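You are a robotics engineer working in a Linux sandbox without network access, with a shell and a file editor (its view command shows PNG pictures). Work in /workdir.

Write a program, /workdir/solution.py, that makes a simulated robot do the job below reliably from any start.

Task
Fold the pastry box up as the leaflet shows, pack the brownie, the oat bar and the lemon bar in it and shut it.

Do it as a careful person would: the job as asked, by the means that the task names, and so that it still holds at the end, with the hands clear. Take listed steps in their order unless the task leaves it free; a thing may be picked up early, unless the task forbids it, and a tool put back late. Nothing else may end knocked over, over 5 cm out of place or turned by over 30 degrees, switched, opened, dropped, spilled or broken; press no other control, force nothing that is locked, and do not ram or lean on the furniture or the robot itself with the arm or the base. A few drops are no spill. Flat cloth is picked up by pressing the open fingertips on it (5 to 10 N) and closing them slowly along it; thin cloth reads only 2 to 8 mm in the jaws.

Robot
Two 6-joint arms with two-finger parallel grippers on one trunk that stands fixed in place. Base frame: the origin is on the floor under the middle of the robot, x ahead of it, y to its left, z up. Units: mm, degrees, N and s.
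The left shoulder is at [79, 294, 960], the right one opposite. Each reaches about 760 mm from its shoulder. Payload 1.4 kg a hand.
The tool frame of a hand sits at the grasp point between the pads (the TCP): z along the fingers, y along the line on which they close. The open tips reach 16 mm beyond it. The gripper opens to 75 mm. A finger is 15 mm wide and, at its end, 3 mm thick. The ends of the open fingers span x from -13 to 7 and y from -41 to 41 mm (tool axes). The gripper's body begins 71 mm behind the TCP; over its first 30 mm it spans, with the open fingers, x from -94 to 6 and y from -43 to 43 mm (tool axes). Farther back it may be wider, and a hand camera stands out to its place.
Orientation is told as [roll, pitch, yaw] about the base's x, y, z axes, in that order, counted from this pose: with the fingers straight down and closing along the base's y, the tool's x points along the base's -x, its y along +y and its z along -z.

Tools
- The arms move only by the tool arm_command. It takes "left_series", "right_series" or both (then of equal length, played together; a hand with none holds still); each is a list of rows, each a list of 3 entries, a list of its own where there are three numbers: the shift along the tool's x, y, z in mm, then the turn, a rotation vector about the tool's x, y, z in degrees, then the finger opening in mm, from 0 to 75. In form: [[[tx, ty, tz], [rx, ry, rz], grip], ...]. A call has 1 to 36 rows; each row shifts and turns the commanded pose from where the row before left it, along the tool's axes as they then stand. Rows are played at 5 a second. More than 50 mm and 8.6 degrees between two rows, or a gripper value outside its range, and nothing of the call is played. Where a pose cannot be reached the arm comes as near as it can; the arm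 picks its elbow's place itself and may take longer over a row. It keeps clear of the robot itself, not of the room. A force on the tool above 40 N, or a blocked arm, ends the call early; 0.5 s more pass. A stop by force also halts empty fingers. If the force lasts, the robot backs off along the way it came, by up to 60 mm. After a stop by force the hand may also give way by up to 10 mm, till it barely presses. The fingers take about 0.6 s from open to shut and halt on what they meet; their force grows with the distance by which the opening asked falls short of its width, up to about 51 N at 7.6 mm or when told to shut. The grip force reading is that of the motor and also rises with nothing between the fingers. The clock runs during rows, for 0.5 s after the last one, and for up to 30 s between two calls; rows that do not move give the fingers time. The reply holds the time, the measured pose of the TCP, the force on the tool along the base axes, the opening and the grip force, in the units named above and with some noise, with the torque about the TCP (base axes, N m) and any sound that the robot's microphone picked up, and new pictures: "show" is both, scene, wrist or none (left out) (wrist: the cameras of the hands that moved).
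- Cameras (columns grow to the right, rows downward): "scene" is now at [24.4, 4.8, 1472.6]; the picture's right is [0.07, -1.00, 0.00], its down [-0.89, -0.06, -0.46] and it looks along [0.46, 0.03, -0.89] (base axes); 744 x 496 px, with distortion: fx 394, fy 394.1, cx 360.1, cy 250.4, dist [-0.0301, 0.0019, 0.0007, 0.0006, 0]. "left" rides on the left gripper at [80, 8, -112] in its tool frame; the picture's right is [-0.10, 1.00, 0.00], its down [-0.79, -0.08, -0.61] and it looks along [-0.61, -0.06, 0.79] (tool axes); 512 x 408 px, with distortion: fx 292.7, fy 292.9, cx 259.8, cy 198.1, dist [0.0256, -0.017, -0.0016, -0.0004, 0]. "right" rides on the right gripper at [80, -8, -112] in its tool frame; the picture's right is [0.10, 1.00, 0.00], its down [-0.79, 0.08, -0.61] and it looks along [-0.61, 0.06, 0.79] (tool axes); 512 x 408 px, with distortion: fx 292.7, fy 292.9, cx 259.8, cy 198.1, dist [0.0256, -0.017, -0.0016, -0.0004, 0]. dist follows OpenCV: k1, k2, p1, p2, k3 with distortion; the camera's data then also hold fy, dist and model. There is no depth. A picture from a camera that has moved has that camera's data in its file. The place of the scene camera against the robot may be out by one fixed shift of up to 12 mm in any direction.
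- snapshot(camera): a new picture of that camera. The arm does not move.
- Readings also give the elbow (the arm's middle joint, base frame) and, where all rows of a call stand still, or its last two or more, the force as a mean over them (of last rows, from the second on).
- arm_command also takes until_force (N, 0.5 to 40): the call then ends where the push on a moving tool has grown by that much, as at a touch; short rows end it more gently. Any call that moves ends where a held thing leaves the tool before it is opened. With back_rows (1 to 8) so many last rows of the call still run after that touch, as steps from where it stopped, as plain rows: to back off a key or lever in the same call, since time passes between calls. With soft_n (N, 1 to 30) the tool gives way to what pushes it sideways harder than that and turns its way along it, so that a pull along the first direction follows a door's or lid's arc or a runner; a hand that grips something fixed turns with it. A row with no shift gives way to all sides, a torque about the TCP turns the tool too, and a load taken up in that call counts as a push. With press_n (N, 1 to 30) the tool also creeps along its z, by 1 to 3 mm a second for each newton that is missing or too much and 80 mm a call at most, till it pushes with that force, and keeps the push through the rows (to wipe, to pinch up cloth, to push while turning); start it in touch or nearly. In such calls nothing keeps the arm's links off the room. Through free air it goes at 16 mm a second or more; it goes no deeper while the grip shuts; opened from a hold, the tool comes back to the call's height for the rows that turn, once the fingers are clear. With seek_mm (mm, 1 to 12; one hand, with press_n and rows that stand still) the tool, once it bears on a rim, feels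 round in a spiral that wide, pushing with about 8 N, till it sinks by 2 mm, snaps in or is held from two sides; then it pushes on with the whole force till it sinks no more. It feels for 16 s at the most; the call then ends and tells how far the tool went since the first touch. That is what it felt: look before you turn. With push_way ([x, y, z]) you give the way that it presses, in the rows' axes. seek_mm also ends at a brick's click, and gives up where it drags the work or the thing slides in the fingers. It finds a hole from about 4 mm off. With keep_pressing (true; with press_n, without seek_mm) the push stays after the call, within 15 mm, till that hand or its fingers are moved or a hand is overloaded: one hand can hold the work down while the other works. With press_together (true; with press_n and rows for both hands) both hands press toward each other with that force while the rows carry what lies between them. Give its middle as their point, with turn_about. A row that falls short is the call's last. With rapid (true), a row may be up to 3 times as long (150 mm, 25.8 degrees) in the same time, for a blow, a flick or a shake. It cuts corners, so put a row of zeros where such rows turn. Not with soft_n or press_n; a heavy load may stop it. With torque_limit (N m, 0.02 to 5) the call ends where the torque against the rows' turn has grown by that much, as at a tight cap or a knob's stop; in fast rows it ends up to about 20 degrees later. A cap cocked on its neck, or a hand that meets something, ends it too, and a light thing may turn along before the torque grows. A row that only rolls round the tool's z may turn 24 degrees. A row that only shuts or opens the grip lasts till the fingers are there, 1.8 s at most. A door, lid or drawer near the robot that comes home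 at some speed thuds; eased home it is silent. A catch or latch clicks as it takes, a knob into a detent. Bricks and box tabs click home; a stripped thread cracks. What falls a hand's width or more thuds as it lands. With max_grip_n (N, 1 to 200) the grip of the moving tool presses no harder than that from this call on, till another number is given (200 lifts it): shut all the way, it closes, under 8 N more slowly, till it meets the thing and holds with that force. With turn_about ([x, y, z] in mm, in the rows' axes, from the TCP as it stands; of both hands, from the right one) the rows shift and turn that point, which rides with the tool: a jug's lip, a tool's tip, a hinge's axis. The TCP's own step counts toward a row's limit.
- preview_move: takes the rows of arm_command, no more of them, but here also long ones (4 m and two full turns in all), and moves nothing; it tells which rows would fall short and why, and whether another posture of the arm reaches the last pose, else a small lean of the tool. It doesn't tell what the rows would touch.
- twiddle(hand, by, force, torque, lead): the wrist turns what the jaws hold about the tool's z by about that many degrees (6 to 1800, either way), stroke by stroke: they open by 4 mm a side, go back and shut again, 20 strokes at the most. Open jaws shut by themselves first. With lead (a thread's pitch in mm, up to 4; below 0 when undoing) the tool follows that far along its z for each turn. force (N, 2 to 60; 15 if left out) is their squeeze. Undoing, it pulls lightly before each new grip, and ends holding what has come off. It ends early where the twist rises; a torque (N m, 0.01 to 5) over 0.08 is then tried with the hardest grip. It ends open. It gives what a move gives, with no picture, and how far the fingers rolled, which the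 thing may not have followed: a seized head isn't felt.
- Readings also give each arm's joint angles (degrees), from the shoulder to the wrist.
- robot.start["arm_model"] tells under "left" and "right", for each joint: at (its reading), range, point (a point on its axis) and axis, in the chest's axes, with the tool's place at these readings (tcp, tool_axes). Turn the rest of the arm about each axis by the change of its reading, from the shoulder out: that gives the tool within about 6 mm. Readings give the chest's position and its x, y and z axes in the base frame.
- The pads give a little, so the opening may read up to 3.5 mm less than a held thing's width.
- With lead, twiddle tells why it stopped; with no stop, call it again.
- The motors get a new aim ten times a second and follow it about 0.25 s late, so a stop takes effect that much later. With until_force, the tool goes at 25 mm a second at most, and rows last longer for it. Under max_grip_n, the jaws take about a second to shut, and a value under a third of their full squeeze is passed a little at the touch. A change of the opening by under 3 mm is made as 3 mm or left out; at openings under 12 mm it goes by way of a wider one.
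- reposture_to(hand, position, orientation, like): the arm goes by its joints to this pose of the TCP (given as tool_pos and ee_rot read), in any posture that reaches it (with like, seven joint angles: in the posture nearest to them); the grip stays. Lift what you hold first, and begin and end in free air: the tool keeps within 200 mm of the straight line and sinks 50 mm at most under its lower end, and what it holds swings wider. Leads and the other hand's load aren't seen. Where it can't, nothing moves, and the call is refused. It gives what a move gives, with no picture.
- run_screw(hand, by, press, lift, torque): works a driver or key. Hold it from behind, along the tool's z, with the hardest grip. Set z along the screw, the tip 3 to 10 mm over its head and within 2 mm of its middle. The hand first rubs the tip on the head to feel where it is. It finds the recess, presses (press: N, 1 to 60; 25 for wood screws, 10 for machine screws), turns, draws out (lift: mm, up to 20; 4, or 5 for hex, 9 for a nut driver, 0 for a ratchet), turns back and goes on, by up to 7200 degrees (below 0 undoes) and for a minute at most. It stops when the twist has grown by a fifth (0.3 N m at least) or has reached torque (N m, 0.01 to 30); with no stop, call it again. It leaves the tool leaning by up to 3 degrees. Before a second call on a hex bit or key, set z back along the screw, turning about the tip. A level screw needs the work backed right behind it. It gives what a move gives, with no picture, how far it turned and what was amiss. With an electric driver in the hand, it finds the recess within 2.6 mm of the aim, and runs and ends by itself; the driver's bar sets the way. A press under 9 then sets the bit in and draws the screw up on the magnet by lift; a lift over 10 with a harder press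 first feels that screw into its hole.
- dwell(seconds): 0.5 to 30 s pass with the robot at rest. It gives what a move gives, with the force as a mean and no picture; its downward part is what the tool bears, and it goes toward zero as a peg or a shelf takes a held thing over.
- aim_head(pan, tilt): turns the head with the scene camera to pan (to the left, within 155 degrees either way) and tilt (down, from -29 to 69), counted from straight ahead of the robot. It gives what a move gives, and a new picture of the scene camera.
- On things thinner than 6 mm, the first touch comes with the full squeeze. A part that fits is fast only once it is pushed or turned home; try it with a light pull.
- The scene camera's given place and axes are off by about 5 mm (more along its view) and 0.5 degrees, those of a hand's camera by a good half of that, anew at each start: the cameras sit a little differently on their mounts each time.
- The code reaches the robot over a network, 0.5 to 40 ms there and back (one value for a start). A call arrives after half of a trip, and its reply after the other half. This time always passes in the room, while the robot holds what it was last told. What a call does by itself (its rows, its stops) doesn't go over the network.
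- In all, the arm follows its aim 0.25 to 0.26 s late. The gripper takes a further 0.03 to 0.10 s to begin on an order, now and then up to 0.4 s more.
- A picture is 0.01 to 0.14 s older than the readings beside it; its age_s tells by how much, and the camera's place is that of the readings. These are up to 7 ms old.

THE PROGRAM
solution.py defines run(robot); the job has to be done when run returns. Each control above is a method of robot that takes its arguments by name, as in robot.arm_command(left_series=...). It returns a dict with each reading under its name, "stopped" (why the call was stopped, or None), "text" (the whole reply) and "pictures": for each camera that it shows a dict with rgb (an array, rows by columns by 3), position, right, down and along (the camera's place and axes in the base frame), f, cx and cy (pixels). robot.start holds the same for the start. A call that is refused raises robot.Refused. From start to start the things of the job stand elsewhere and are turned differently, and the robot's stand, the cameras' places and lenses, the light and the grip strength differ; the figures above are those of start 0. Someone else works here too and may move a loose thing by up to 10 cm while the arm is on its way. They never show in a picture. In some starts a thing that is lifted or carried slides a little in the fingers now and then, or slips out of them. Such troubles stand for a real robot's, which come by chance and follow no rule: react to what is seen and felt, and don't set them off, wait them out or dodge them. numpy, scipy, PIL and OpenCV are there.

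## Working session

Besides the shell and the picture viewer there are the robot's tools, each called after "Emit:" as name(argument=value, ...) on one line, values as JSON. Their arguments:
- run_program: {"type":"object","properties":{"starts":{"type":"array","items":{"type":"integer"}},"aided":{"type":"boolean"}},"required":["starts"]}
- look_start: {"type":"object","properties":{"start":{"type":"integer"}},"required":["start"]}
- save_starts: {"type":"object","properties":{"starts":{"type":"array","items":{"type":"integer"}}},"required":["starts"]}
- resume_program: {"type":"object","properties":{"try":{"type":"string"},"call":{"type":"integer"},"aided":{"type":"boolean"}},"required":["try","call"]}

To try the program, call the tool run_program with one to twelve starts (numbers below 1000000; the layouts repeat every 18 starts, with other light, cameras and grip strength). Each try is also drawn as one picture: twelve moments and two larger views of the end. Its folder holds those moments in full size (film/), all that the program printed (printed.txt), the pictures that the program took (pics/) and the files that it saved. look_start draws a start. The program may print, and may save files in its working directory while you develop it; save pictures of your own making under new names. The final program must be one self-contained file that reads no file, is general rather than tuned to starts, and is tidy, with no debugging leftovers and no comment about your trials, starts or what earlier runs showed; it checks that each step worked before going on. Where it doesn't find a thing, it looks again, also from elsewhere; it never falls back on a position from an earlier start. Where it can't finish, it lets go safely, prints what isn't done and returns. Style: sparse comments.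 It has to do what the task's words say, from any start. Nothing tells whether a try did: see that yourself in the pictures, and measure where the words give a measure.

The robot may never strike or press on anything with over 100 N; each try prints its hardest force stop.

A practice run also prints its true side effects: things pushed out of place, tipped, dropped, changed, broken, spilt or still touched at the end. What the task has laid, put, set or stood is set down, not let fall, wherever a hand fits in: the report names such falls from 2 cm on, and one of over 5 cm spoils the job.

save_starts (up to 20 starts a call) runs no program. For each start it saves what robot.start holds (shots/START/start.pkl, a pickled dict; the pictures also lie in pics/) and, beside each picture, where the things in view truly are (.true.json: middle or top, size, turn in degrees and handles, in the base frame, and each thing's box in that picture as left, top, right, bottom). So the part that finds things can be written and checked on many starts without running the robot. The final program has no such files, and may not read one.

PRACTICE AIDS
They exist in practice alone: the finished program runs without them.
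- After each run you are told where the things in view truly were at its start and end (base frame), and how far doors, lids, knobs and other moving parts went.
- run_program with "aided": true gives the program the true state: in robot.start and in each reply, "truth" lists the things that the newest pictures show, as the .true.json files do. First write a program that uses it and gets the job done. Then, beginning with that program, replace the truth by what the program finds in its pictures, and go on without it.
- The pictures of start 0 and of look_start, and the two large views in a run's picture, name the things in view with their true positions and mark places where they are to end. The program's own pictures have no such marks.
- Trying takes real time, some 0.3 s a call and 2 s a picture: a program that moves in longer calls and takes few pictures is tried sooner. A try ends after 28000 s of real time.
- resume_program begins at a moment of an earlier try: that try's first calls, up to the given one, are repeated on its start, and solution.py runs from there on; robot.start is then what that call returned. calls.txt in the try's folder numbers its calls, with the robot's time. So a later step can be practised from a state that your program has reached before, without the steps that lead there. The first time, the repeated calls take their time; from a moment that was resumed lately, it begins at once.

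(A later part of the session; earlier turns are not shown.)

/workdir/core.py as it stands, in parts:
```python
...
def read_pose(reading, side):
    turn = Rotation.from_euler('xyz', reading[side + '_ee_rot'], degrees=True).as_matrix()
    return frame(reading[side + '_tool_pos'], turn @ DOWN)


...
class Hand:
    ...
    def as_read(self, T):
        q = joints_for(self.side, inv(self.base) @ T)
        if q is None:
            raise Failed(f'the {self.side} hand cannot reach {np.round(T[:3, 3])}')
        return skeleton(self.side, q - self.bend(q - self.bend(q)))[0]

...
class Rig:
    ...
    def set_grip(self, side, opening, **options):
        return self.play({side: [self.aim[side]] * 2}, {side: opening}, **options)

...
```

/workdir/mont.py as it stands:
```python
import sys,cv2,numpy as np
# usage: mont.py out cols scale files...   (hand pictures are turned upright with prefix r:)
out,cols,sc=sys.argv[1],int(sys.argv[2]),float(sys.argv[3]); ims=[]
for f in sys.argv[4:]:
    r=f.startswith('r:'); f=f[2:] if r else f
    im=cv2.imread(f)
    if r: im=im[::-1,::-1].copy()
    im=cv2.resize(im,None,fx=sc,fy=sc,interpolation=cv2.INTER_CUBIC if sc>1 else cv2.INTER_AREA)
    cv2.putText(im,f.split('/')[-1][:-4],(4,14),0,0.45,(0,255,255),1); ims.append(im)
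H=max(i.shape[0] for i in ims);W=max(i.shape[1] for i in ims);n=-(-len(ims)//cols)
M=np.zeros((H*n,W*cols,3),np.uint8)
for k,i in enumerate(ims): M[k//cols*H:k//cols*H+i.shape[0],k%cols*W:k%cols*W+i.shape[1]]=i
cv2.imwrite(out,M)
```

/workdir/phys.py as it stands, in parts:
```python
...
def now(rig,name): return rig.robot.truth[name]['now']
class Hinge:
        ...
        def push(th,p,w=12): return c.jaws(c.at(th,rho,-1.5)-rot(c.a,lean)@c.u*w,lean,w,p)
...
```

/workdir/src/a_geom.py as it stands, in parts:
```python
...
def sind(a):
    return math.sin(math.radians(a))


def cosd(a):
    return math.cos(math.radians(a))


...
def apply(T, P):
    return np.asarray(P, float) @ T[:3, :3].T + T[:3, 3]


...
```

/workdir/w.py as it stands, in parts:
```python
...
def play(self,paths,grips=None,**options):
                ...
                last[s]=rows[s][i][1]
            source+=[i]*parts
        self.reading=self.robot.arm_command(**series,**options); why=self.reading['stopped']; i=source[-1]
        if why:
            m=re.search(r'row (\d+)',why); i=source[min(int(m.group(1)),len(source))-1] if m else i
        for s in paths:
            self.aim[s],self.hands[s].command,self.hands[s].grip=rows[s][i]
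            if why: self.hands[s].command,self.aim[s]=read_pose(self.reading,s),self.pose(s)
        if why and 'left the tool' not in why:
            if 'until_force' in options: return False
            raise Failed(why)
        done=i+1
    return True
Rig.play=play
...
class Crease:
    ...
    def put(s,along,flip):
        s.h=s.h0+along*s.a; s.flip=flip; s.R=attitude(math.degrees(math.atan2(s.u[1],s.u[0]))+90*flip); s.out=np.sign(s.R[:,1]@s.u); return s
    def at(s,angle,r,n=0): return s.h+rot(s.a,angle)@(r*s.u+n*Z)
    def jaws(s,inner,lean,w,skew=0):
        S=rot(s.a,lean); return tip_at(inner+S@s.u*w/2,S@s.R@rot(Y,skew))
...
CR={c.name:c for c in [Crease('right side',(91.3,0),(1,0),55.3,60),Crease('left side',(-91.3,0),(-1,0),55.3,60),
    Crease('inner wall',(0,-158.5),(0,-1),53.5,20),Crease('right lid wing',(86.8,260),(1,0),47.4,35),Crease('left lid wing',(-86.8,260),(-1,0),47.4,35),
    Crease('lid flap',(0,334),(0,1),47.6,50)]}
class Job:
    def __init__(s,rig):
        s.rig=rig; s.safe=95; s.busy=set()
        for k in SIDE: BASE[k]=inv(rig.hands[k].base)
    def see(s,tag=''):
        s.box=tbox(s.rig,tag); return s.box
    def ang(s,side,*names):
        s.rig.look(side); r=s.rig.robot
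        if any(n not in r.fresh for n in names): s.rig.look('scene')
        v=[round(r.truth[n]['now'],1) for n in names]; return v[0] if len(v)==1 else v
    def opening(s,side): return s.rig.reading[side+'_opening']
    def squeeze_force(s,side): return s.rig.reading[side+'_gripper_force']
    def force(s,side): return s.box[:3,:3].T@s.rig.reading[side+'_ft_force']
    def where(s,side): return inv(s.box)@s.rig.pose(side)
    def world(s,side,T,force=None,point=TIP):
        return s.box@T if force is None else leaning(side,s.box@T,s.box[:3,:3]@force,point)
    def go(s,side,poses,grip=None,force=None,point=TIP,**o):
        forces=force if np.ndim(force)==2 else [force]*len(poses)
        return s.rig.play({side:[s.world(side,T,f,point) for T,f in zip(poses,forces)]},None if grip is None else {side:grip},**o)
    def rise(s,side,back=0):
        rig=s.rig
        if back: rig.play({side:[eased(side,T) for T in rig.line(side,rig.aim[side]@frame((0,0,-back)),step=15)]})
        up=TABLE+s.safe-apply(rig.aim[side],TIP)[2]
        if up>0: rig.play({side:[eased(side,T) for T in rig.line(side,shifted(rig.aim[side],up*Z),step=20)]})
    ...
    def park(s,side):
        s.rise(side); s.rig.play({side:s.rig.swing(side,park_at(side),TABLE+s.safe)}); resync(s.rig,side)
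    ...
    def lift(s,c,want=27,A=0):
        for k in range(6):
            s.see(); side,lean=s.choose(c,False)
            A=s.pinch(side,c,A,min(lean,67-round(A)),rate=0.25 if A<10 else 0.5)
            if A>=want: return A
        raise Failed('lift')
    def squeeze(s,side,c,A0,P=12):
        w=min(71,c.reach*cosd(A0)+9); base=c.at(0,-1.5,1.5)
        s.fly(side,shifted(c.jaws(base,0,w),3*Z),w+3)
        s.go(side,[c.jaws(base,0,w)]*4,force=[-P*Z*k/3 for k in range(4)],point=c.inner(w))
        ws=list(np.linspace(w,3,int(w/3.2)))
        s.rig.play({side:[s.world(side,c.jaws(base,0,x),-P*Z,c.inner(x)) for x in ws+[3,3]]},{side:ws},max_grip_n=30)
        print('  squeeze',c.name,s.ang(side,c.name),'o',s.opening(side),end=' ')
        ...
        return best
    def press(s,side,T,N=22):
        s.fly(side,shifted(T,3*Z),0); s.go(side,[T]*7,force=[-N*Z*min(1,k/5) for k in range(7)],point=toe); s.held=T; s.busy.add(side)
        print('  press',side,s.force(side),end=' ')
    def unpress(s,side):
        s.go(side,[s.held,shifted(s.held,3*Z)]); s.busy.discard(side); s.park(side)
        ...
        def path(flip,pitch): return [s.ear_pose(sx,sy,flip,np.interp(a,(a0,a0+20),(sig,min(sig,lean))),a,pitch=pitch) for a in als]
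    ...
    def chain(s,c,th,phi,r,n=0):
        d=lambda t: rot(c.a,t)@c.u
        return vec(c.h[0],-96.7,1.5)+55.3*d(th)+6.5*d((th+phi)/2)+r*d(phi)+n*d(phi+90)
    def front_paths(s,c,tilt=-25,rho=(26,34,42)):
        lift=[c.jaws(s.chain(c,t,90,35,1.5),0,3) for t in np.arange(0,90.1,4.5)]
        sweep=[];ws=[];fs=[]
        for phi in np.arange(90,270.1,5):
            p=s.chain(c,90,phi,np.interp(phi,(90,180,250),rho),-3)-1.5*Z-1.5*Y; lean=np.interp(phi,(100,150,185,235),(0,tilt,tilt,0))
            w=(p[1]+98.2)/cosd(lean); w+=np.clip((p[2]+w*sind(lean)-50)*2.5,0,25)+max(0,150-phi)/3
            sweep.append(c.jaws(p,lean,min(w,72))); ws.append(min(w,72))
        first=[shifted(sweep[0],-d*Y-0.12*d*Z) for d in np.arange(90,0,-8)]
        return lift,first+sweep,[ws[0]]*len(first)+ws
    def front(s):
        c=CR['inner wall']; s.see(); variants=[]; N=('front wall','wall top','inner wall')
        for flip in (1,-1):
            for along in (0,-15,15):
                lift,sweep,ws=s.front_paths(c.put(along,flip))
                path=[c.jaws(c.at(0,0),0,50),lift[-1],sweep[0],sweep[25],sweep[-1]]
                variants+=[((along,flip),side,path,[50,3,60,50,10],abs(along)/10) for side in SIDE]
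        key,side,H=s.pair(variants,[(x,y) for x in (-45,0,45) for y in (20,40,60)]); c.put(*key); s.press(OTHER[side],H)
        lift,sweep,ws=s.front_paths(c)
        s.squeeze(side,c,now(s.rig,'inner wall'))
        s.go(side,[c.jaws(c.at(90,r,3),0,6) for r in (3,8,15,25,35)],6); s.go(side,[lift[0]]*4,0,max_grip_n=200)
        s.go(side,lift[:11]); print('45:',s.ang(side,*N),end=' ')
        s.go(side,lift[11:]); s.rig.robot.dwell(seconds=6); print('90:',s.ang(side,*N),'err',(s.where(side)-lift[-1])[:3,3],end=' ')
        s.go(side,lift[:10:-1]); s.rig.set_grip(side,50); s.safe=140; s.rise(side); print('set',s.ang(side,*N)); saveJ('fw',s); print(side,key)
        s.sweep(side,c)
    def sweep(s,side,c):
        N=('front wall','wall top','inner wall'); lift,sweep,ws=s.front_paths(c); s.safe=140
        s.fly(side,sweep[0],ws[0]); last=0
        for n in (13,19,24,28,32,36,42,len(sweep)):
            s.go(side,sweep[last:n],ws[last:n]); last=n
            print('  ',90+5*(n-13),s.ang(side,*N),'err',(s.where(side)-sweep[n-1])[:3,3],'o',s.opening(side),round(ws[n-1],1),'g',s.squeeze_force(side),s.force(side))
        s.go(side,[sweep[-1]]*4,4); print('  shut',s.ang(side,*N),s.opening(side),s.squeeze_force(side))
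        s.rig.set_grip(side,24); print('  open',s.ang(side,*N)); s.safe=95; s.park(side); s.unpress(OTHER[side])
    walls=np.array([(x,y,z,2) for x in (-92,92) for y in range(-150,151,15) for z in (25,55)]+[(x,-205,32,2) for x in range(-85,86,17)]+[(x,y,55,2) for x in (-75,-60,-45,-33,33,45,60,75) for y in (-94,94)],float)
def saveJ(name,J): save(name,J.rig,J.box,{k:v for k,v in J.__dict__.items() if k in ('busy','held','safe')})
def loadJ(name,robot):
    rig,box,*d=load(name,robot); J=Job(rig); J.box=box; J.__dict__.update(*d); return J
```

View /workdir/v/a.png

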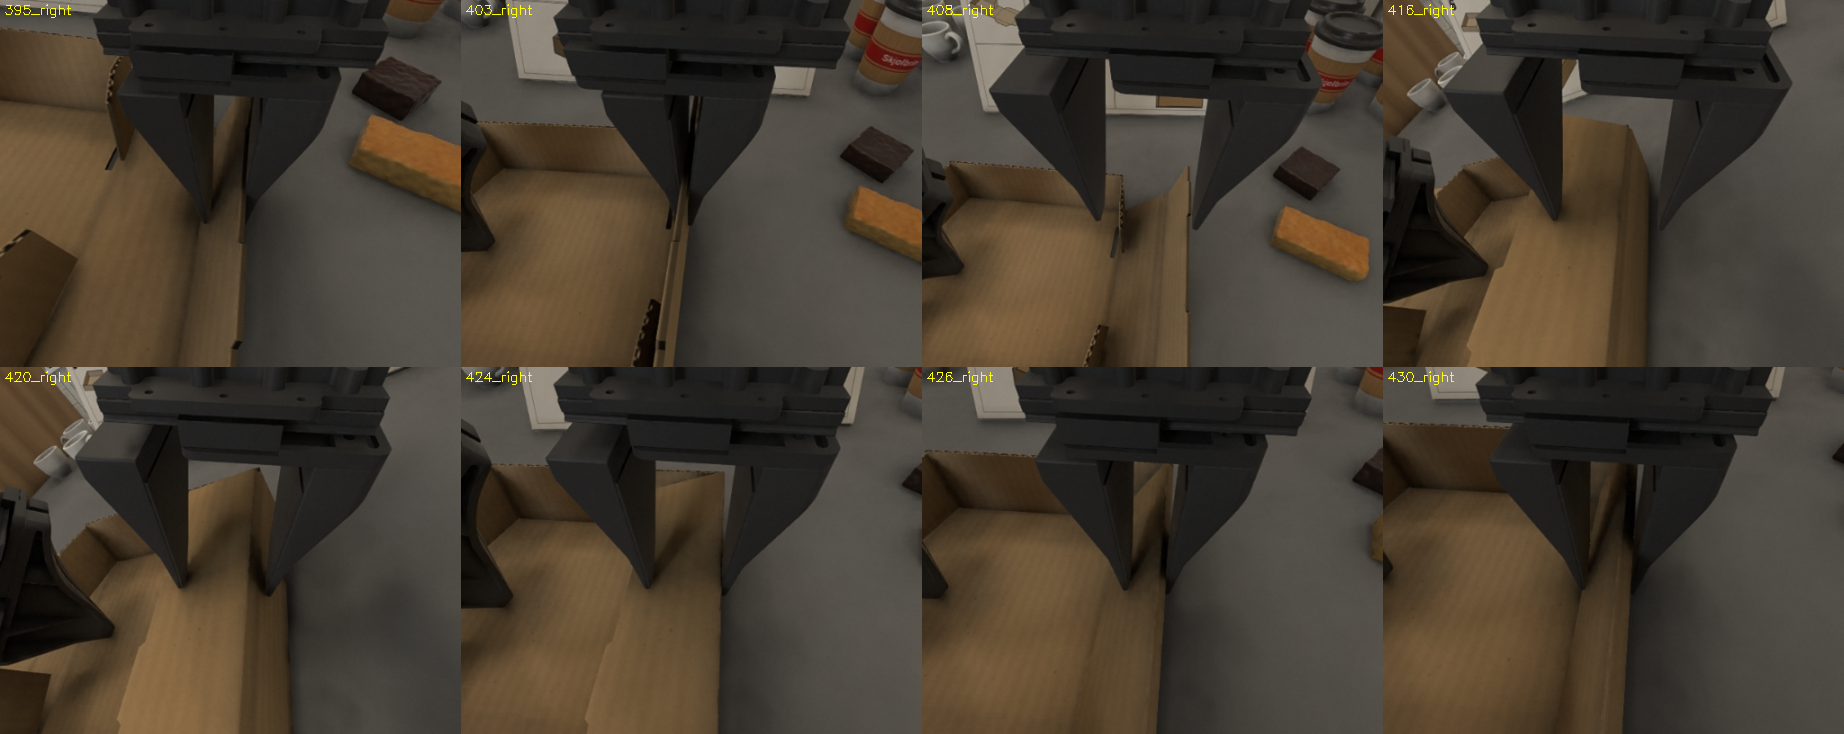

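```bash
cd /workdir
python3 - <<'E'
s=open('w.py').read()
s=s.replace("""        if why and 'left the tool' not in why:""","""        for s in SIDE:
            if why and s not in paths:
                h=self.hands[s]; h.command=read_pose(self.reading,s); paths=dict(paths,**{s:[]}); rows[s]=[(self.aim[s],h.as_read(self.aim[s]),h.grip)]*(count+2)
        if why and 'left the tool' not in why:""")
s=s.replace("""        done=i+1
""","""        done=min(i+1,count-1) if why else i+1
""")
a=s.index("        sweep=[];ws=[];fs=[]"); b=s.index("    def front(s)")
s=s[:a]+'''        key=np.array([(-190,78,0,45),(-100,88,0,45),(-80,86,-12,58),(-66,78,-25,58),(-60,66,-25,48),(-59,56,-20,42.5),(-59,42,-8,40),(-59,25,0,39.5),(-59,9,0,39.5)],float)
        rows=np.vstack([np.linspace(a,b,n,endpoint=False) for a,b,n in zip(key,key[1:],(11,5,5,4,4,5,5,4))]+[key[-1:]])
        return lift,[c.jaws(vec(c.h[0],y,z),l,w) for y,z,l,w in rows],list(rows[:,3])
'''+s[b:]
a=s.index("        for n in (13,19"); b=s.index("    walls=np.array")
s=s[:a]+'''        fs=np.array([-Z*np.interp(i,(21,30,38,43),(0,6,8,3)) for i in range(len(sweep))])
        for n in (17,22,26,30,35,40,len(sweep)):
            s.go(side,sweep[last:n],ws[last:n],force=fs[last:n]); last=n
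            print('  ',n,s.ang(side,*N),'err',(s.where(side)-sweep[n-1])[:3,3],'o',s.opening(side),round(ws[n-1],1),'g',s.squeeze_force(side),s.force(side))
        for w0,w1 in ((39.5,28),(28,18),(18,10),(10,3)):
            w=np.linspace(w0,w1,5); P=[c.jaws(vec(c.h[0],-98.4+max(x,9.5),9),0,max(x,9.5)) for x in w]; s.go(side,P,list(w))
            print('  ',w1,s.ang(side,*N),'err',(s.where(side)-P[-1])[:3,3],'o',s.opening(side),'g',s.squeeze_force(side),s.force(side))
        saveJ('closed',s)
        s.rig.set_grip(side,24); print('  open',s.ang(side,*N)); s.safe=95; s.park(side); s.unpress(OTHER[side])
'''+s[b:]
open('w.py','w').write(s)
E
cat > solution.py <<'E'
import sys; sys.path.insert(0,'/workdir')
from w import *
def run(robot):
    J=loadJ('fw',robot); J.rig.hands['left'].command=read_pose(J.rig.reading,'left'); J.go('left',[J.held]*5,force=-22*Z,point=toe)
    J.sweep('right',CR['inner wall'].put(0,1))
    J.see(); saveJ('tray',J)
E
python3 dry.py | tail -5
```

```text
   3 [41.5, 0.5, 31.7] err [-0. -0. -0.] o 3.0 g 10 [0. 0. 0.]
(save) closed
  open [41.5, 0.5, 31.7]
   RESYNC left [ -1.8  -0.3 -20.6] [-6.6  6.9  0.3]
(save) tray
```

Emit:
resume_program(try="050_start15", call=351, aided=true)

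```text
start 15: the program ran to its end; ended at 725 s after 36 calls; force stops 0; side effects: none; picture: runs/051_start15/film.png
truly, at the start (base frame, mm): pastry box middle [379.0, -87.0, 741.0], turned 9.0 degrees; brownie middle [605.0, -350.0, 752.0], turned 143.0 degrees; pastry box inside top [378.0, -85.0, 743.0], turned 9.0 degrees; oat bar middle [507.0, -350.0, 751.0], turned 73.0 degrees; lemon bar middle [574.0, -503.0, 750.0], turned -17.0 degrees; pastry box left back ear middle [242.0, 17.0, 741.0], turned to 0.0 degrees (shut 90.0, open 0.0); pastry box back wall middle [360.0, 36.0, 741.0], turned to -0.0 degrees (shut 90.0, open 0.0); pastry box left side middle [261.0, -104.0, 741.0], turned to -0.0 degrees (shut 90.0, open 0.0); pastry box left lid wing middle [234.0, 141.0, 741.0], turned to 0.0 degrees (shut 90.0, open 0.0); pastry box lid middle [342.0, 154.0, 741.0], turned to 0.0 degrees (shut 90.0, open 0.0); pastry box right back ear middle [478.0, 53.0, 741.0], turned to 0.0 degrees (shut 90.0, open 0.0); pastry box inner wall middle [406.0, -270.0, 741.0], turned to -0.0 degrees (shut 90.0, open 0.0); pastry box left front ear middle [279.0, -226.0, 741.0], turned to -0.0 degrees (shut 90.0, open 0.0); pastry box right side middle [496.0, -69.0, 741.0], turned to 0.0 degrees (shut 90.0, open 0.0); pastry box wall top middle [402.0, -240.0, 741.0], turned to -0.0 degrees (shut 90.0, open 0.0); pastry box front wall middle [397.0, -209.0, 741.0], turned to -0.0 degrees (shut 90.0, open 0.0)
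truly, at the end (base frame, mm): pastry box middle [403.0, -57.0, 742.0], turned 6.0 degrees; brownie middle [605.0, -350.0, 752.0], turned 143.0 degrees; pastry box inside top [402.0, -55.0, 743.0], turned 6.0 degrees; oat bar middle [507.0, -350.0, 751.0], turned 73.0 degrees; lemon bar middle [574.0, -503.0, 750.0], turned -17.0 degrees; pastry box lid flap middle [363.0, 299.0, 742.0], turned to 0.7 degrees (shut 90.0, open 0.0); pastry box left front ear middle [348.0, -160.0, 772.0], turned to 83.8 degrees (shut 90.0, open 0.0); pastry box left lid wing middle [267.0, 177.0, 742.0], turned to 1.2 degrees (shut 90.0, open 0.0); pastry box inner wall middle [415.0, -164.0, 804.0], turned to 69.9 degrees (shut 90.0, open 0.0); pastry box wall top middle [417.0, -187.0, 788.0], turned to 30.6 degrees (shut 90.0, open 0.0); pastry box lid middle [376.0, 185.0, 741.0], turned to -0.0 degrees (shut 90.0, open 0.0); pastry box front wall middle [415.0, -170.0, 763.0], turned to 51.5 degrees (shut 90.0, open 0.0); pastry box left side middle [308.0, -67.0, 769.0], turned to 83.4 degrees (shut 90.0, open 0.0); pastry box right front ear middle [477.0, -145.0, 771.0], turned to 84.0 degrees (shut 90.0, open 0.0); pastry box right lid wing middle [483.0, 201.0, 742.0], turned to 1.1 degrees (shut 90.0, open 0.0); pastry box left back ear middle [326.0, 32.0, 772.0], turned to 82.8 degrees (shut 90.0, open 0.0)
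truly, parts that move: pastry box left back ear turns from 90 (shut) to 0 (open) degrees: 0 at the start, 0 to 82.8 on the way, 82.8 at the end; pastry box back wall turns from 90 (shut) to 0 (open) degrees: -0 at the start, -0 to 5.1 on the way, -0 at the end; pastry box left side turns from 90 (shut) to 0 (open) degrees: -0 at the start, -0 to 87.8 on the way, 83.4 at the end; pastry box left lid wing turns from 90 (shut) to 0 (open) degrees: 0 at the start, 0 to 1.2 on the way, 1.2 at the end; pastry box lid turns from 90 (shut) to 0 (open) degrees: 0 at the start, 0 to 0 on the way, -0 at the end; pastry box right back ear turns from 90 (shut) to 0 (open) degrees: 0 at the start, 0 to 83.2 on the way, 83.1 at the end; pastry box inner wall turns from 90 (shut) to 0 (open) degrees: -0 at the start, -0 to 120.8 on the way, 69.9 at the end; pastry box left front ear turns from 90 (shut) to 0 (open) degrees: -0 at the start, -0 to 95.5 on the way, 83.8 at the end
   17 [82.3, 5.7, 53.2] err [ 0.5 -2.1  1.4] o 58.1 58.0 g 0.1 [ 2.8 -1.2 -0.2]
   22 [90.6, 7.1, 56.5] err [ 0.1 -2.1  2.3] o 58.1 58.0 g 0.0 [ 0.8 -2.   2.4]
   26 [91.2, 12.0, 74.4] err [ 0.  -1.   0.6] o 46.9 48.0 g 0.1 [-1.4 -2.5  2.6]
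   30 [91.0, 12.3, 89.8] err [-0.2 -2.4 -0.1] o 44.0 42.5 g 0.0 [-1.  -1.8  3.1]
   35 [90.6, 12.5, 101.2] err [-0.9 -1.5  3.4] o 41.1 40.0 g 1.5 [-0.4 -3.1 13. ]
   40 [90.6, 15.8, 106.4] err [-3.2 -2.3 10.9] o 40.1 39.5 g 9.4 [ 2.7 -2.9 27.3]
   44 [90.6, 22.2, 108.3] err [-5.7 -3.1 15.8] o 39.6 39.5 g 6.3 [ 2.6 -2.6 31.7]
   28 [89.4, 31.2, 113.3] err [-4.4 -2.  15.6] o 30.1 g 26.3 [ 2.1 -3.5 28.3]
   18 [89.6, 43.2, 117.1] err [-2.1 -1.2 13.5] o 20.1 g 37.6 [ 1.  -3.4 23.4]
  [373] stopped stopped in row 4 (right hand): the held thing left the tool; the commanded pose is now the measured one
   10 [90.5, 57.1, 120.4] err [-1.8 -2.   3.7] o 10.5 g 5.5 [-2.  -2.1  6.8]
   3 [90.5, 58.8, 120.7] err [-1.6 -2.9  3.4] o 8.5 g 37.0 [-2.5 -1.1  6.9]
CHECKPOINT closed call 377
  open [89.4, 48.8, 113.0]
   RESYNC right [0.  3.4 2.9] [-0.1 -0.1  0.1]
   RESYNC left [ 0.5 -1.1 -2.9] [-1.4  1.8  0.2]
[387] : (403 -57 742 y6 t0) Ls=83 LFe=84 RFe=84 LBe=83 FW=52 WT=31 IW=70 Lw=1 Rw=1 flap=1
CHECKPOINT tray call 387
```

```bash
cd /workdir
cat > solution.py <<'E'
import sys; sys.path.insert(0,'/workdir')
from w import *
def run(robot):
    J=loadJ('closed',robot); c=CR['inner wall'].put(0,1); side='right'; N=('front wall','wall top','inner wall')
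    P=lambda z: c.jaws(vec(0,-88.9,z),0,9.5)
    def rep(t): print(t,J.ang(side,*N),'tip',apply(J.where(side),TIP),'o',J.opening(side),'g',J.squeeze_force(side),J.force(side))
    for F in (10,20,28,34):
        try: J.go(side,[P(10)]*6,force=-F*Z)
        except Failed as e: print(e)
        rep(F)
    J.rig.robot.dwell(seconds=8); rep('dwell')
    for k,g in enumerate((6,0)):
        J.go(side,[P(10)]*3); J.go(side,[P(z) for z in (10,10,14,18,22,22)],12); rep('up')
        J.go(side,[P(22)]*4,g); rep('grip')
        for F in (20,32):
            try: J.go(side,[P(19)]*8,force=-F*Z)
            except Failed as e: print(e)
            rep(F)
    J.go(side,[P(19)]*3); J.rig.set_grip(side,24); rep('open')
E
python3 dry.py | tail -2
```

```text
32 [90.5, 58.8, 120.7] tip [  2.5 -97.   -2.8] o 0.0 g 10 [0. 0. 0.]
open [90.5, 58.8, 120.7] tip [ -0.  -93.7  19. ] o 24.0 g 10 [0. 0. 0.]
```

Emit:
resume_program(try="051_start15", call=377, aided=true)

```text
start 15: the program ran to its end; ended at 749 s after 31 calls; force stops 0; side effects: bake box is still touched; bake box inner is still touched; picture: runs/052_start15/film.png
truly, at the start (base frame, mm): pastry box middle [379.0, -87.0, 741.0], turned 9.0 degrees; brownie middle [605.0, -350.0, 752.0], turned 143.0 degrees; pastry box inside top [378.0, -85.0, 743.0], turned 9.0 degrees; oat bar middle [507.0, -350.0, 751.0], turned 73.0 degrees; lemon bar middle [574.0, -503.0, 750.0], turned -17.0 degrees; pastry box left back ear middle [242.0, 17.0, 741.0], turned to 0.0 degrees (shut 90.0, open 0.0); pastry box back wall middle [360.0, 36.0, 741.0], turned to -0.0 degrees (shut 90.0, open 0.0); pastry box left side middle [261.0, -104.0, 741.0], turned to -0.0 degrees (shut 90.0, open 0.0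); pastry box left lid wing middle [234.0, 141.0, 741.0], turned to 0.0 degrees (shut 90.0, open 0.0); pastry box lid middle [342.0, 154.0, 741.0], turned to 0.0 degrees (shut 90.0, open 0.0); pastry box right back ear middle [478.0, 53.0, 741.0], turned to 0.0 degrees (shut 90.0, open 0.0); pastry box inner wall middle [406.0, -270.0, 741.0], turned to -0.0 degrees (shut 90.0, open 0.0); pastry box left front ear middle [279.0, -226.0, 741.0], turned to -0.0 degrees (shut 90.0, open 0.0); pastry box right side middle [496.0, -69.0, 741.0], turned to 0.0 degrees (shut 90.0, open 0.0); pastry box wall top middle [402.0, -240.0, 741.0], turned to -0.0 degrees (shut 90.0, open 0.0); pastry box front wall middle [397.0, -209.0, 741.0], turned to -0.0 degrees (shut 90.0, open 0.0)
truly, at the end (base frame, mm): pastry box middle [403.0, -57.0, 741.0], turned 6.0 degrees; brownie middle [605.0, -350.0, 752.0], turned 143.0 degrees; pastry box inside top [403.0, -55.0, 743.0], turned 6.0 degrees; oat bar middle [507.0, -350.0, 751.0], turned 73.0 degrees; pastry box inner wall middle [413.0, -139.0, 775.0], turned to 108.4 degrees (shut 90.0, open 0.0); pastry box front wall middle [414.0, -154.0, 769.0], turned to 89.0 degrees (shut 90.0, open 0.0); pastry box wall top middle [414.0, -151.0, 799.0], turned to 51.8 degrees (shut 90.0, open 0.0); pastry box left front ear middle [351.0, -157.0, 770.0], turned to 89.5 degrees (shut 90.0, open 0.0); pastry box right front ear middle [477.0, -143.0, 770.0], turned to 89.5 degrees (shut 90.0, open 0.0); pastry box back wall middle [389.0, 66.0, 741.0], turned to 0.0 degrees (shut 90.0, open 0.0); pastry box left back ear middle [330.0, 32.0, 770.0], turned to 82.8 degrees (shut 90.0, open 0.0); pastry box right back ear middle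 [456.0, 46.0, 770.0], turned to 83.1 degrees (shut 90.0, open 0.0); pastry box left side middle [311.0, -68.0, 769.0], turned to 87.8 degrees (shut 90.0, open 0.0); pastry box right side middle [495.0, -47.0, 769.0], turned to 87.8 degrees (shut 90.0, open 0.0); pastry box lid middle [376.0, 185.0, 741.0], turned to -0.0 degrees (shut 90.0, open 0.0); pastry box left lid wing middle [268.0, 176.0, 742.0], turned to 1.2 degrees (shut 90.0, open 0.0)
truly, parts that move: pastry box left back ear turns from 90 (shut) to 0 (open) degrees: 0 at the start, 0 to 82.8 on the way, 82.8 at the end; pastry box back wall turns from 90 (shut) to 0 (open) degrees: -0 at the start, -0 to -0 on the way, 0 at the end; pastry box left side turns from 90 (shut) to 0 (open) degrees: -0 at the start, -0 to 88 on the way, 87.8 at the end; pastry box left lid wing turns from 90 (shut) to 0 (open) degrees: 0 at the start, 0 to 1.2 on the way, 1.2 at the end; pastry box lid turns from 90 (shut) to 0 (open) degrees: 0 at the start, 0 to 0 on the way, -0 at the end; pastry box right back ear turns from 90 (shut) to 0 (open) degrees: 0 at the start, 0 to 83.1 on the way, 83.1 at the end; pastry box inner wall turns from 90 (shut) to 0 (open) degrees: -0 at the start, -0 to 121.2 on the way, 108.4 at the end; pastry box left front ear turns from 90 (shut) to 0 (open) degrees: -0 at the start, -0 to 95.5 on the way, 89.5 at the end
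10 [90.5, 59.0, 120.5] tip [ -2.2 -97.1  11.3] o 8.3 g 37.5 [ 0.2 -0.6 15.7]
20 [90.5, 59.6, 120.0] tip [ -4.  -97.5   9.4] o 8.3 g 37.4 [ 1.1 -2.3 25.9]
28 [90.4, 60.0, 119.5] tip [ -5.8 -98.1   6.6] o 8.5 g 37.3 [-1.3 -2.6 29.2]
34 [90.4, 60.4, 119.2] tip [ -7.  -98.5   4.7] o 8.5 g 37.2 [ 2.  -1.6 32.9]
dwell [90.4, 60.8, 118.8] tip [ -7.  -98.5   4.7] o 8.5 g 37.2 [ 2.  -1.6 32.9]
up [90.4, 57.9, 119.8] tip [ -1.4 -95.9  16.7] o 10.4 g 3.2 [-0.7 -1.2 -4.7]
grip [90.5, 58.6, 120.8] tip [ -1.2 -96.4  16.8] o 8.5 g 29.7 [ 1.9 -0.6 -1.2]
20 [90.5, 59.5, 120.0] tip [ -1.7 -97.1  13.3] o 8.5 g 29.9 [-1.3 -2.2 17. ]
32 [90.4, 60.3, 119.3] tip [ -3.6 -97.6  11.5] o 8.5 g 30.4 [-0.5 -2.  28.4]
up [90.3, 56.4, 119.1] tip [ -1.1 -95.3  17.4] o 12.1 g 2.4 [-0.3 -1.6 -4.2]
grip [90.5, 58.2, 121.2] tip [ -1.1 -96.4  17.8] o 8.3 g 34.4 [ 1.  -1.3 -0.1]
20 [90.5, 59.4, 120.1] tip [ -1.9 -97.   13.8] o 8.3 g 33.7 [ 1.6 -2.3 20.2]
32 [90.4, 60.2, 119.3] tip [ -4.  -98.5  10.9] o 8.5 g 34.5 [-0.2 -0.1 30.1]
open [89.0, 51.8, 108.4] tip [ -0.9 -91.5  17.4] o 24.5 g 0.7 [1.9 2.2 0.7]
```

```bash
cd /workdir && P=runs/052_start15/pics; ls $P | grep png | tr '\n' ' '; python3 mont.py v/a.png 2 1.8 $(ls $P/*right.png | tail -14 | sed -n '5p;14p' | sed 's/^/r:/')
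```

```text
438_right.png 440_right.png 442_right.png 444_right.png 446_right.png 449_right.png 452_right.png 454_right.png 456_right.png 458_right.png 461_right.png 463_right.png 465_right.png 467_right.png 470_right.png 
```

View /workdir/v/a.png

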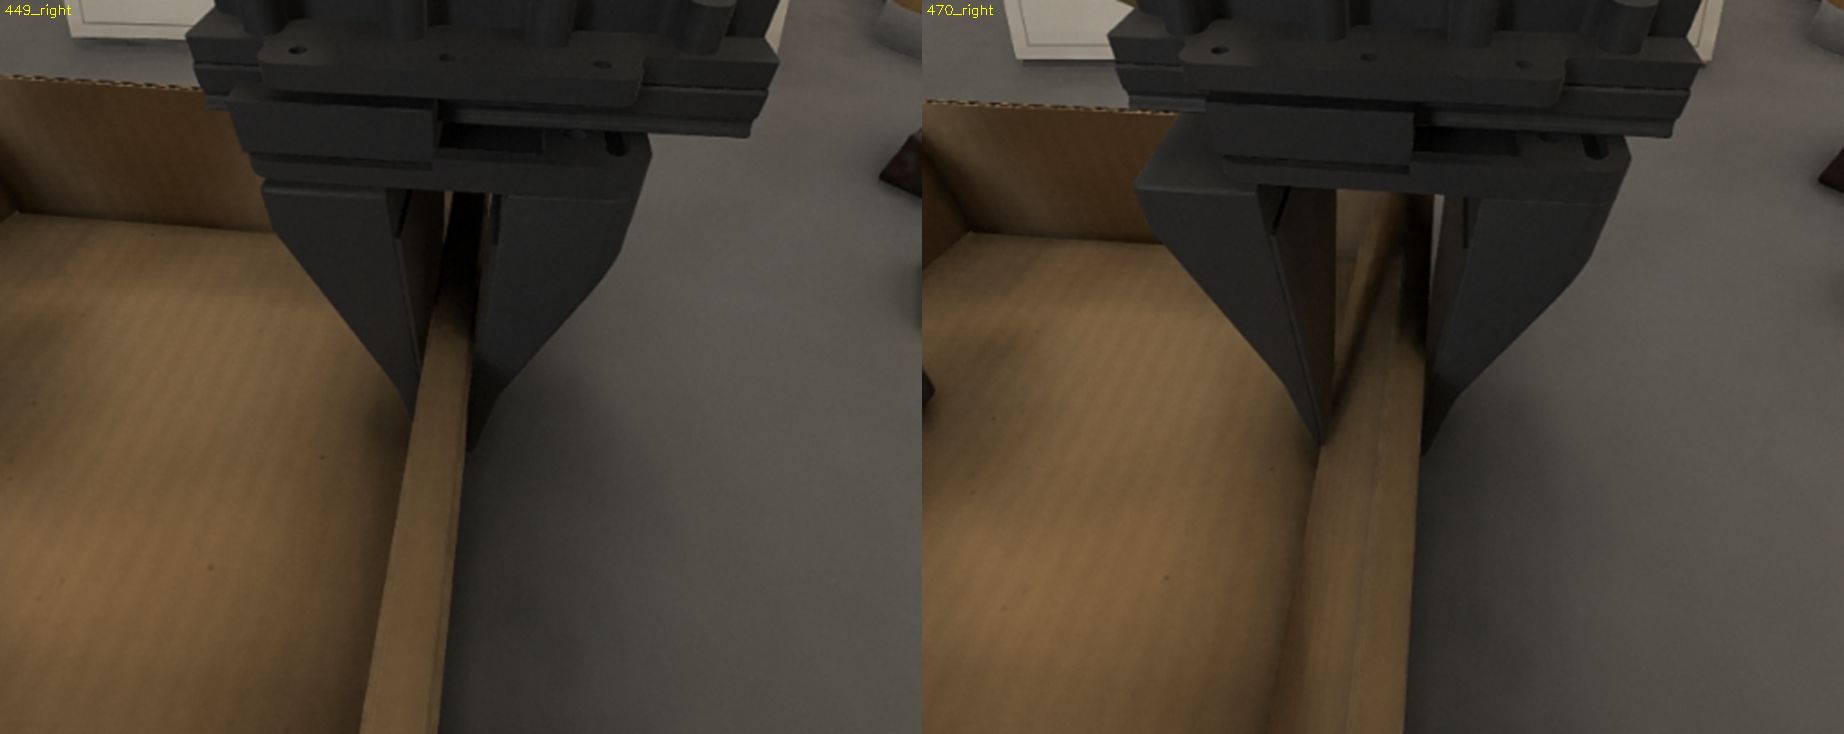

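```bash
cd /workdir
python3 - <<'E'
s=open('w.py').read()
a=s.index("        s.go(side,lift[:11]); print('45:'"); b=s.index("    def sweep(")
s=s[:a]+'''        push=lambda ths,F=4: np.array([F*(Y*sind(t)+Z*cosd(t))*min(1,t/20) for t in ths])
        s.go(side,lift,force=push(np.arange(0,90.1,4.5))); print('90:',s.ang(side,*N),'err',(s.where(side)-lift[-1])[:3,3])
        deep=lambda th,lean,r=1.5: c.jaws(s.chain(c,th,th,-6.5)+rot(c.a,lean)@(r*Z+1.5*Y),lean,3)
        s.go(side,[deep(90,0,r) for r in (41,41,41,30,20,10,4,1.5,1.5)],7,force=3*Y); s.go(side,[deep(90,0)]*4,0,force=3*Y)
        print('deep',s.ang(side,*N),'err',(s.where(side)-deep(90,0))[:3,3],s.opening(side))
        down=[deep(t,(90-t)/5) for t in np.arange(90,4,-5)]
        s.go(side,down[:9],force=-2*Y); print('half',s.ang(side,*N),s.opening(side))
        s.go(side,down[9:],force=-4*Z); s.rig.robot.dwell(seconds=5); print('down',s.ang(side,*N),'err',(s.where(side)-down[-1])[:3,3],s.opening(side))
        up=[deep(t,17) for t in np.arange(5,91,5)]
        s.go(side,up,force=push(np.arange(5,91,5))); s.rig.robot.dwell(seconds=4); print('up',s.ang(side,*N),'err',(s.where(side)-up[-1])[:3,3],s.opening(side))
        s.go(side,[deep(t,(t-50)*0.4) for t in np.arange(90,49,-5)]); s.rig.set_grip(side,50); s.safe=140; s.rise(side); print('set',s.ang(side,*N)); saveJ('fw2',s); print(side,key)
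        s.sweep(side,c)
'''+s[b:]
s=s.replace("s.squeeze(side,c,now(s.rig,'inner wall'))","s.squeeze(side,c,now(s.rig,'inner wall')); s.go(side,[c.jaws(c.at(0,-1.5,1.5),0,3)]*4,0,max_grip_n=200); print(s.ang(side,*N),s.opening(side))")
s=s.replace("saveJ('closed',s)","saveJ('closed2',s)")
open('w.py','w').write(s)
E
cat > solution.py <<'E'
import sys; sys.path.insert(0,'/workdir')
from w import *
def run(robot):
    J=loadJ('ears',robot)
    J.front()
    J.see(); saveJ('tray',J)
E
python3 dry.py | tail -3
```

```text
(save) closed2
  open [0.0, 0.1, 34.6]
(save) tray
```

Emit:
resume_program(try="049_start15", call=330, aided=true)

```text
start 15: the program crashed; ended at 678 s after 16 calls; force stops 1, the hardest at 52 N; side effects: bake box is still touched; bake box inner is still touched; picture: runs/053_start15/film.png
truly, at the start (base frame, mm): pastry box middle [379.0, -87.0, 741.0], turned 9.0 degrees; brownie middle [605.0, -350.0, 752.0], turned 143.0 degrees; pastry box inside top [378.0, -85.0, 743.0], turned 9.0 degrees; oat bar middle [507.0, -350.0, 751.0], turned 73.0 degrees; lemon bar middle [574.0, -503.0, 750.0], turned -17.0 degrees; pastry box left back ear middle [242.0, 17.0, 741.0], turned to 0.0 degrees (shut 90.0, open 0.0); pastry box back wall middle [360.0, 36.0, 741.0], turned to -0.0 degrees (shut 90.0, open 0.0); pastry box left side middle [261.0, -104.0, 741.0], turned to -0.0 degrees (shut 90.0, open 0.0); pastry box left lid wing middle [234.0, 141.0, 741.0], turned to 0.0 degrees (shut 90.0, open 0.0); pastry box lid middle [342.0, 154.0, 741.0], turned to 0.0 degrees (shut 90.0, open 0.0); pastry box right back ear middle [478.0, 53.0, 741.0], turned to 0.0 degrees (shut 90.0, open 0.0); pastry box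 inner wall middle [406.0, -270.0, 741.0], turned to -0.0 degrees (shut 90.0, open 0.0); pastry box left front ear middle [279.0, -226.0, 741.0], turned to -0.0 degrees (shut 90.0, open 0.0); pastry box right side middle [496.0, -69.0, 741.0], turned to 0.0 degrees (shut 90.0, open 0.0); pastry box wall top middle [402.0, -240.0, 741.0], turned to -0.0 degrees (shut 90.0, open 0.0); pastry box front wall middle [397.0, -209.0, 741.0], turned to -0.0 degrees (shut 90.0, open 0.0)
truly, at the end (base frame, mm): pastry box middle [400.0, -43.0, 741.0], turned 7.0 degrees; brownie middle [605.0, -350.0, 752.0], turned 143.0 degrees; pastry box inside top [400.0, -41.0, 743.0], turned 7.0 degrees; oat bar middle [507.0, -350.0, 751.0], turned 73.0 degrees; pastry box inner wall middle [414.0, -155.0, 826.0], turned to 30.2 degrees (shut 90.0, open 0.0); pastry box wall top middle [414.0, -159.0, 796.0], turned to 1.4 degrees (shut 90.0, open 0.0); pastry box left side middle [305.0, -54.0, 769.0], turned to 81.5 degrees (shut 90.0, open 0.0); pastry box left back ear middle [322.0, 45.0, 773.0], turned to 82.7 degrees (shut 90.0, open 0.0); pastry box front wall middle [413.0, -148.0, 767.0], turned to 69.6 degrees (shut 90.0, open 0.0); pastry box right front ear middle [478.0, -129.0, 773.0], turned to 85.2 degrees (shut 90.0, open 0.0); pastry box back wall middle [385.0, 81.0, 742.0], turned to 0.0 degrees (shut 90.0, open 0.0); pastry box left front ear middle [346.0, -146.0, 773.0], turned to 85.3 degrees (shut 90.0, open 0.0); pastry box right back ear middle [455.0, 62.0, 773.0], turned to 82.9 degrees (shut 90.0, open 0.0); pastry box right side middle [495.0, -31.0, 769.0], turned to 81.1 degrees (shut 90.0, open 0.0); pastry box lid middle [370.0, 199.0, 742.0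], turned to -0.0 degrees (shut 90.0, open 0.0); pastry box left lid wing middle [262.0, 189.0, 742.0], turned to 1.2 degrees (shut 90.0, open 0.0)
truly, parts that move: pastry box left back ear turns from 90 (shut) to 0 (open) degrees: 0 at the start, 0 to 82.8 on the way, 82.7 at the end; pastry box back wall turns from 90 (shut) to 0 (open) degrees: -0 at the start, -0 to 2.8 on the way, 0 at the end; pastry box left side turns from 90 (shut) to 0 (open) degrees: -0 at the start, -0 to 82.7 on the way, 81.5 at the end; pastry box left lid wing turns from 90 (shut) to 0 (open) degrees: 0 at the start, 0 to 1.2 on the way, 1.2 at the end; pastry box lid turns from 90 (shut) to 0 (open) degrees: 0 at the start, 0 to 0 on the way, -0 at the end; pastry box right back ear turns from 90 (shut) to 0 (open) degrees: 0 at the start, 0 to 83.2 on the way, 82.9 at the end; pastry box inner wall turns from 90 (shut) to 0 (open) degrees: -0 at the start, -0 to 84.1 on the way, 30.2 at the end; pastry box left front ear turns from 90 (shut) to 0 (open) degrees: -0 at the start, -0 to 89.3 on the way, 85.3 at the end
[331] : (402 -54 742 y7 t0) Ls=83 LFe=83 RFe=82 LBe=83 IW=35 Lw=1 Rw=1 flap=1
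  pair (-15, 1) right 43 ((-45, 40), 30, 0, 51, 63, 13)
  press left [-1.8  2.5 27.1]   squeeze inner wall 82.0 o 4.1 [-0.0, 5.7, 84.1] 2.0
90: [88.3, -2.4, 2.2] err [-0.9  2.3 -5.1]
  [346] stopped stopped in row 2 (left hand): the force on the tool passed its limit at 52 N (the readings are from after the stop); the commanded pose is now the measured one
Traceback (most recent call last):
  File "solution.py", line 5, in run
    J.front()
    ~~~~~~~^^
  File "/workdir/w.py", line 260, in front
    s.go(side,[deep(90,0,r) for r in (41,41,41,30,20,10,4,1.5,1.5)],7,force=3*Y); s.go(side,[deep(90,0)]*4,0,force=3*Y)
    ~~~~^^^^^^^^^^^^^^^^^^^^^^^^^^^^^^^^^^^^^^^^^^^^^^^^^^^^^^^^^^^^^^^^^^^^^^^^
  File "/workdir/w.py", line 101, in go
    return s.rig.play({side:[s.world(side,T,f,point) for T,f in zip(poses,forces)]},None if grip is None else {side:grip},**o)
           ~~~~~~~~~~^^^^^^^^^^^^^^^^^^^^^^^^^^^^^^^^^^^^^^^^^^^^^^^^^^^^^^^^^^^^^^^^^^^^^^^^^^^^^^^^^^^^^^^^^^^^^^^^^^^^^^^^^
  File "/workdir/w.py", line 61, in play
    raise Failed(why)
core.Failed: stopped in row 2 (left hand): the force on the tool passed its limit at 52 N (the readings are from after the stop); the commanded pose is now the measured one
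```

```bash
cd /workdir && ls runs/053_start15/film; tail -18 runs/053_start15/calls.txt | cut -c1-220; python3 mont.py v/a.png 2 1.2 $(ls runs/053_start15/film/*.png | sed -n '7p;10p;11p;12p')
```

```text
00_650s.png
01_650s.png
02_650s.png
03_650s.png
04_650s.png
05_650s.png
06_650s.png
07_650s.png
08_650s.png
09_650s.png
10_678s.png
11_678s.png
329 649.8 s reposture_to
330 649.8 s snapshot
331 649.9 s snapshot
332 653.0 s arm_command
333 655.3 s arm_command
334 657.2 s arm_command
335 659.5 s arm_command
336 661.9 s arm_command
337 663.2 s arm_command
338 667.9 s arm_command
339 667.9 s snapshot
340 669.2 s arm_command
341 669.2 s snapshot
342 670.8 s arm_command
343 672.1 s arm_command
344 676.8 s arm_command
345 676.8 s snapshot
346 677.6 s arm_command
```

View /workdir/v/a.png

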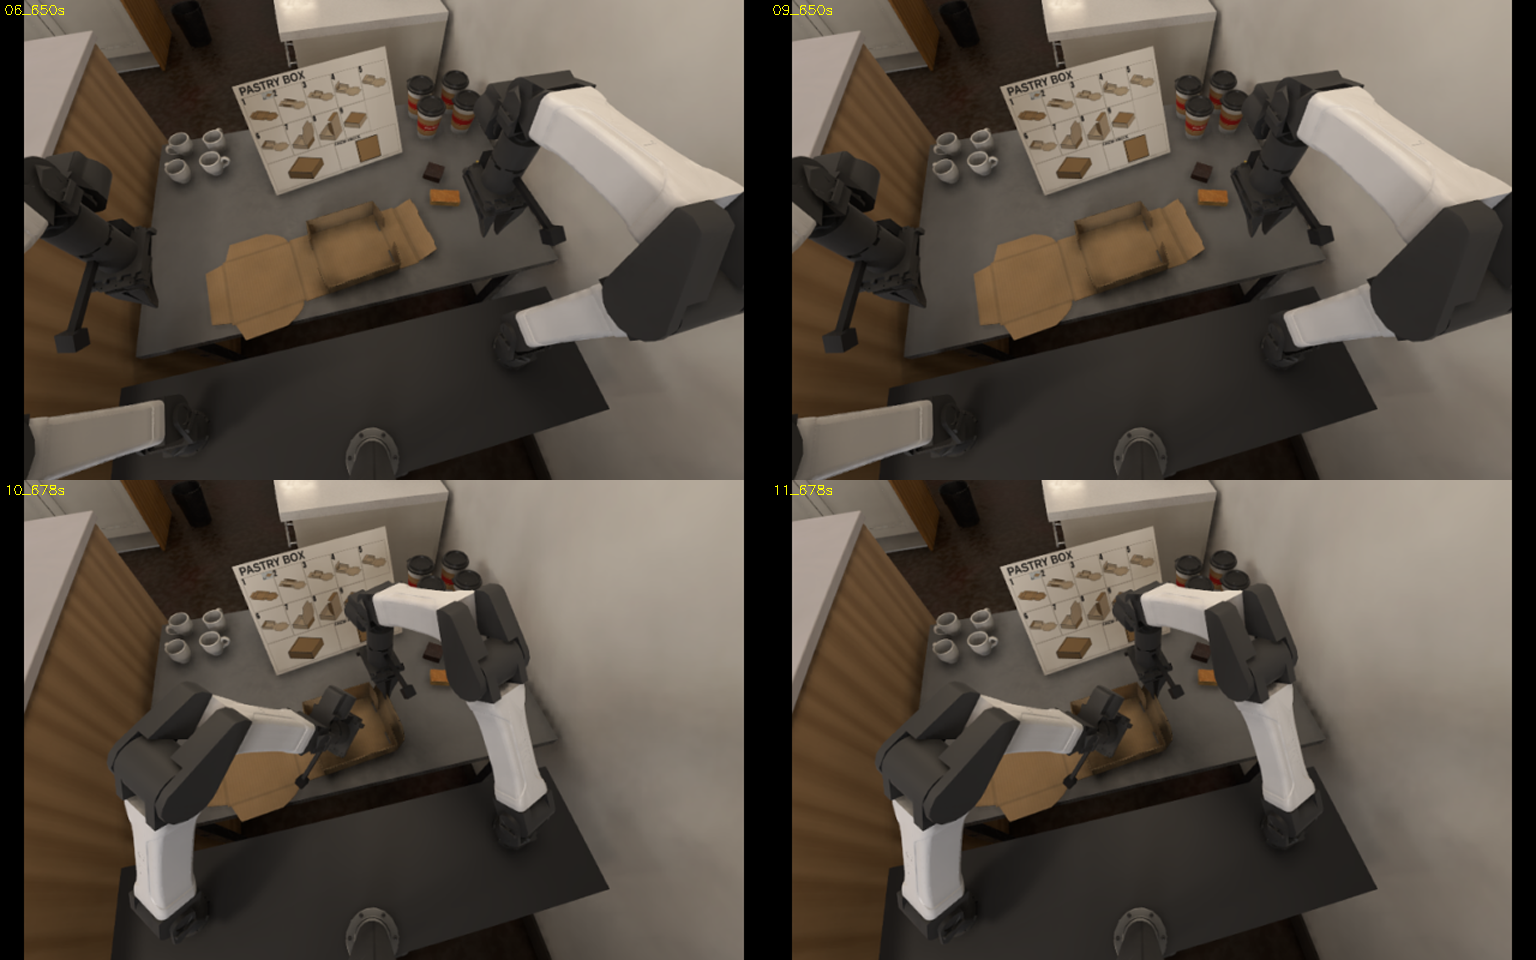

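```bash
cd /workdir && python3 - <<'E'
s=open('w.py').read()
s=s.replace("""        return s.rig.play({side:[s.world(side,T,f,point) for T,f in zip(poses,forces)]},None if grip is None else {side:grip},**o)
""","""        try: return s.rig.play({side:[s.world(side,T,f,point) for T,f in zip(poses,forces)]},None if grip is None else {side:grip},**o)
        finally:
            if s.log and OTHER[side] in s.busy: print('     H',s.rig.robot.n,s.force(OTHER[side]),apply(s.where(OTHER[side]),toe),'A',s.force(side),(s.where(side)-poses[-1])[:3,3])
""")
s=s.replace("class Job:\n","class Job:\n    log=False\n")
s=s.replace("def press(s,side,T,N=22):","def press(s,side,T,N=20):")
s=s.replace("force=push(np.arange(0,90.1,4.5)))","force=push(np.arange(0,90.1,4.5),2.5))").replace("force=push(np.arange(5,91,5)))","force=push(np.arange(5,91,5),2.5))").replace("force=3*Y)","force=2*Y)")
s=s.replace("for along in (0,-15,15):\n                lift","for along in (0,):\n                lift")
open('w.py','w').write(s)
E
sed -i 's/J.front()/J.log=True; J.front()/' solution.py; python3 dry.py | head -3
```

```text
  pair (0, 1) right 34 ((0, 60), 30, 0, 46, 95, 10)
  press left [0. 0. 0.]      H 336 [0. 0. 0.] [-25.7  88.4 -19.8] A [0. 0. 0.] [ 0.8 -3.4 -7.6]
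  squeeze inner wall 34.6 o 3.0      H 338 [0. 0. 0.] [-25.7  88.4 -19.8] A [0. 0. 0.] [-0. -0. -0.]
```

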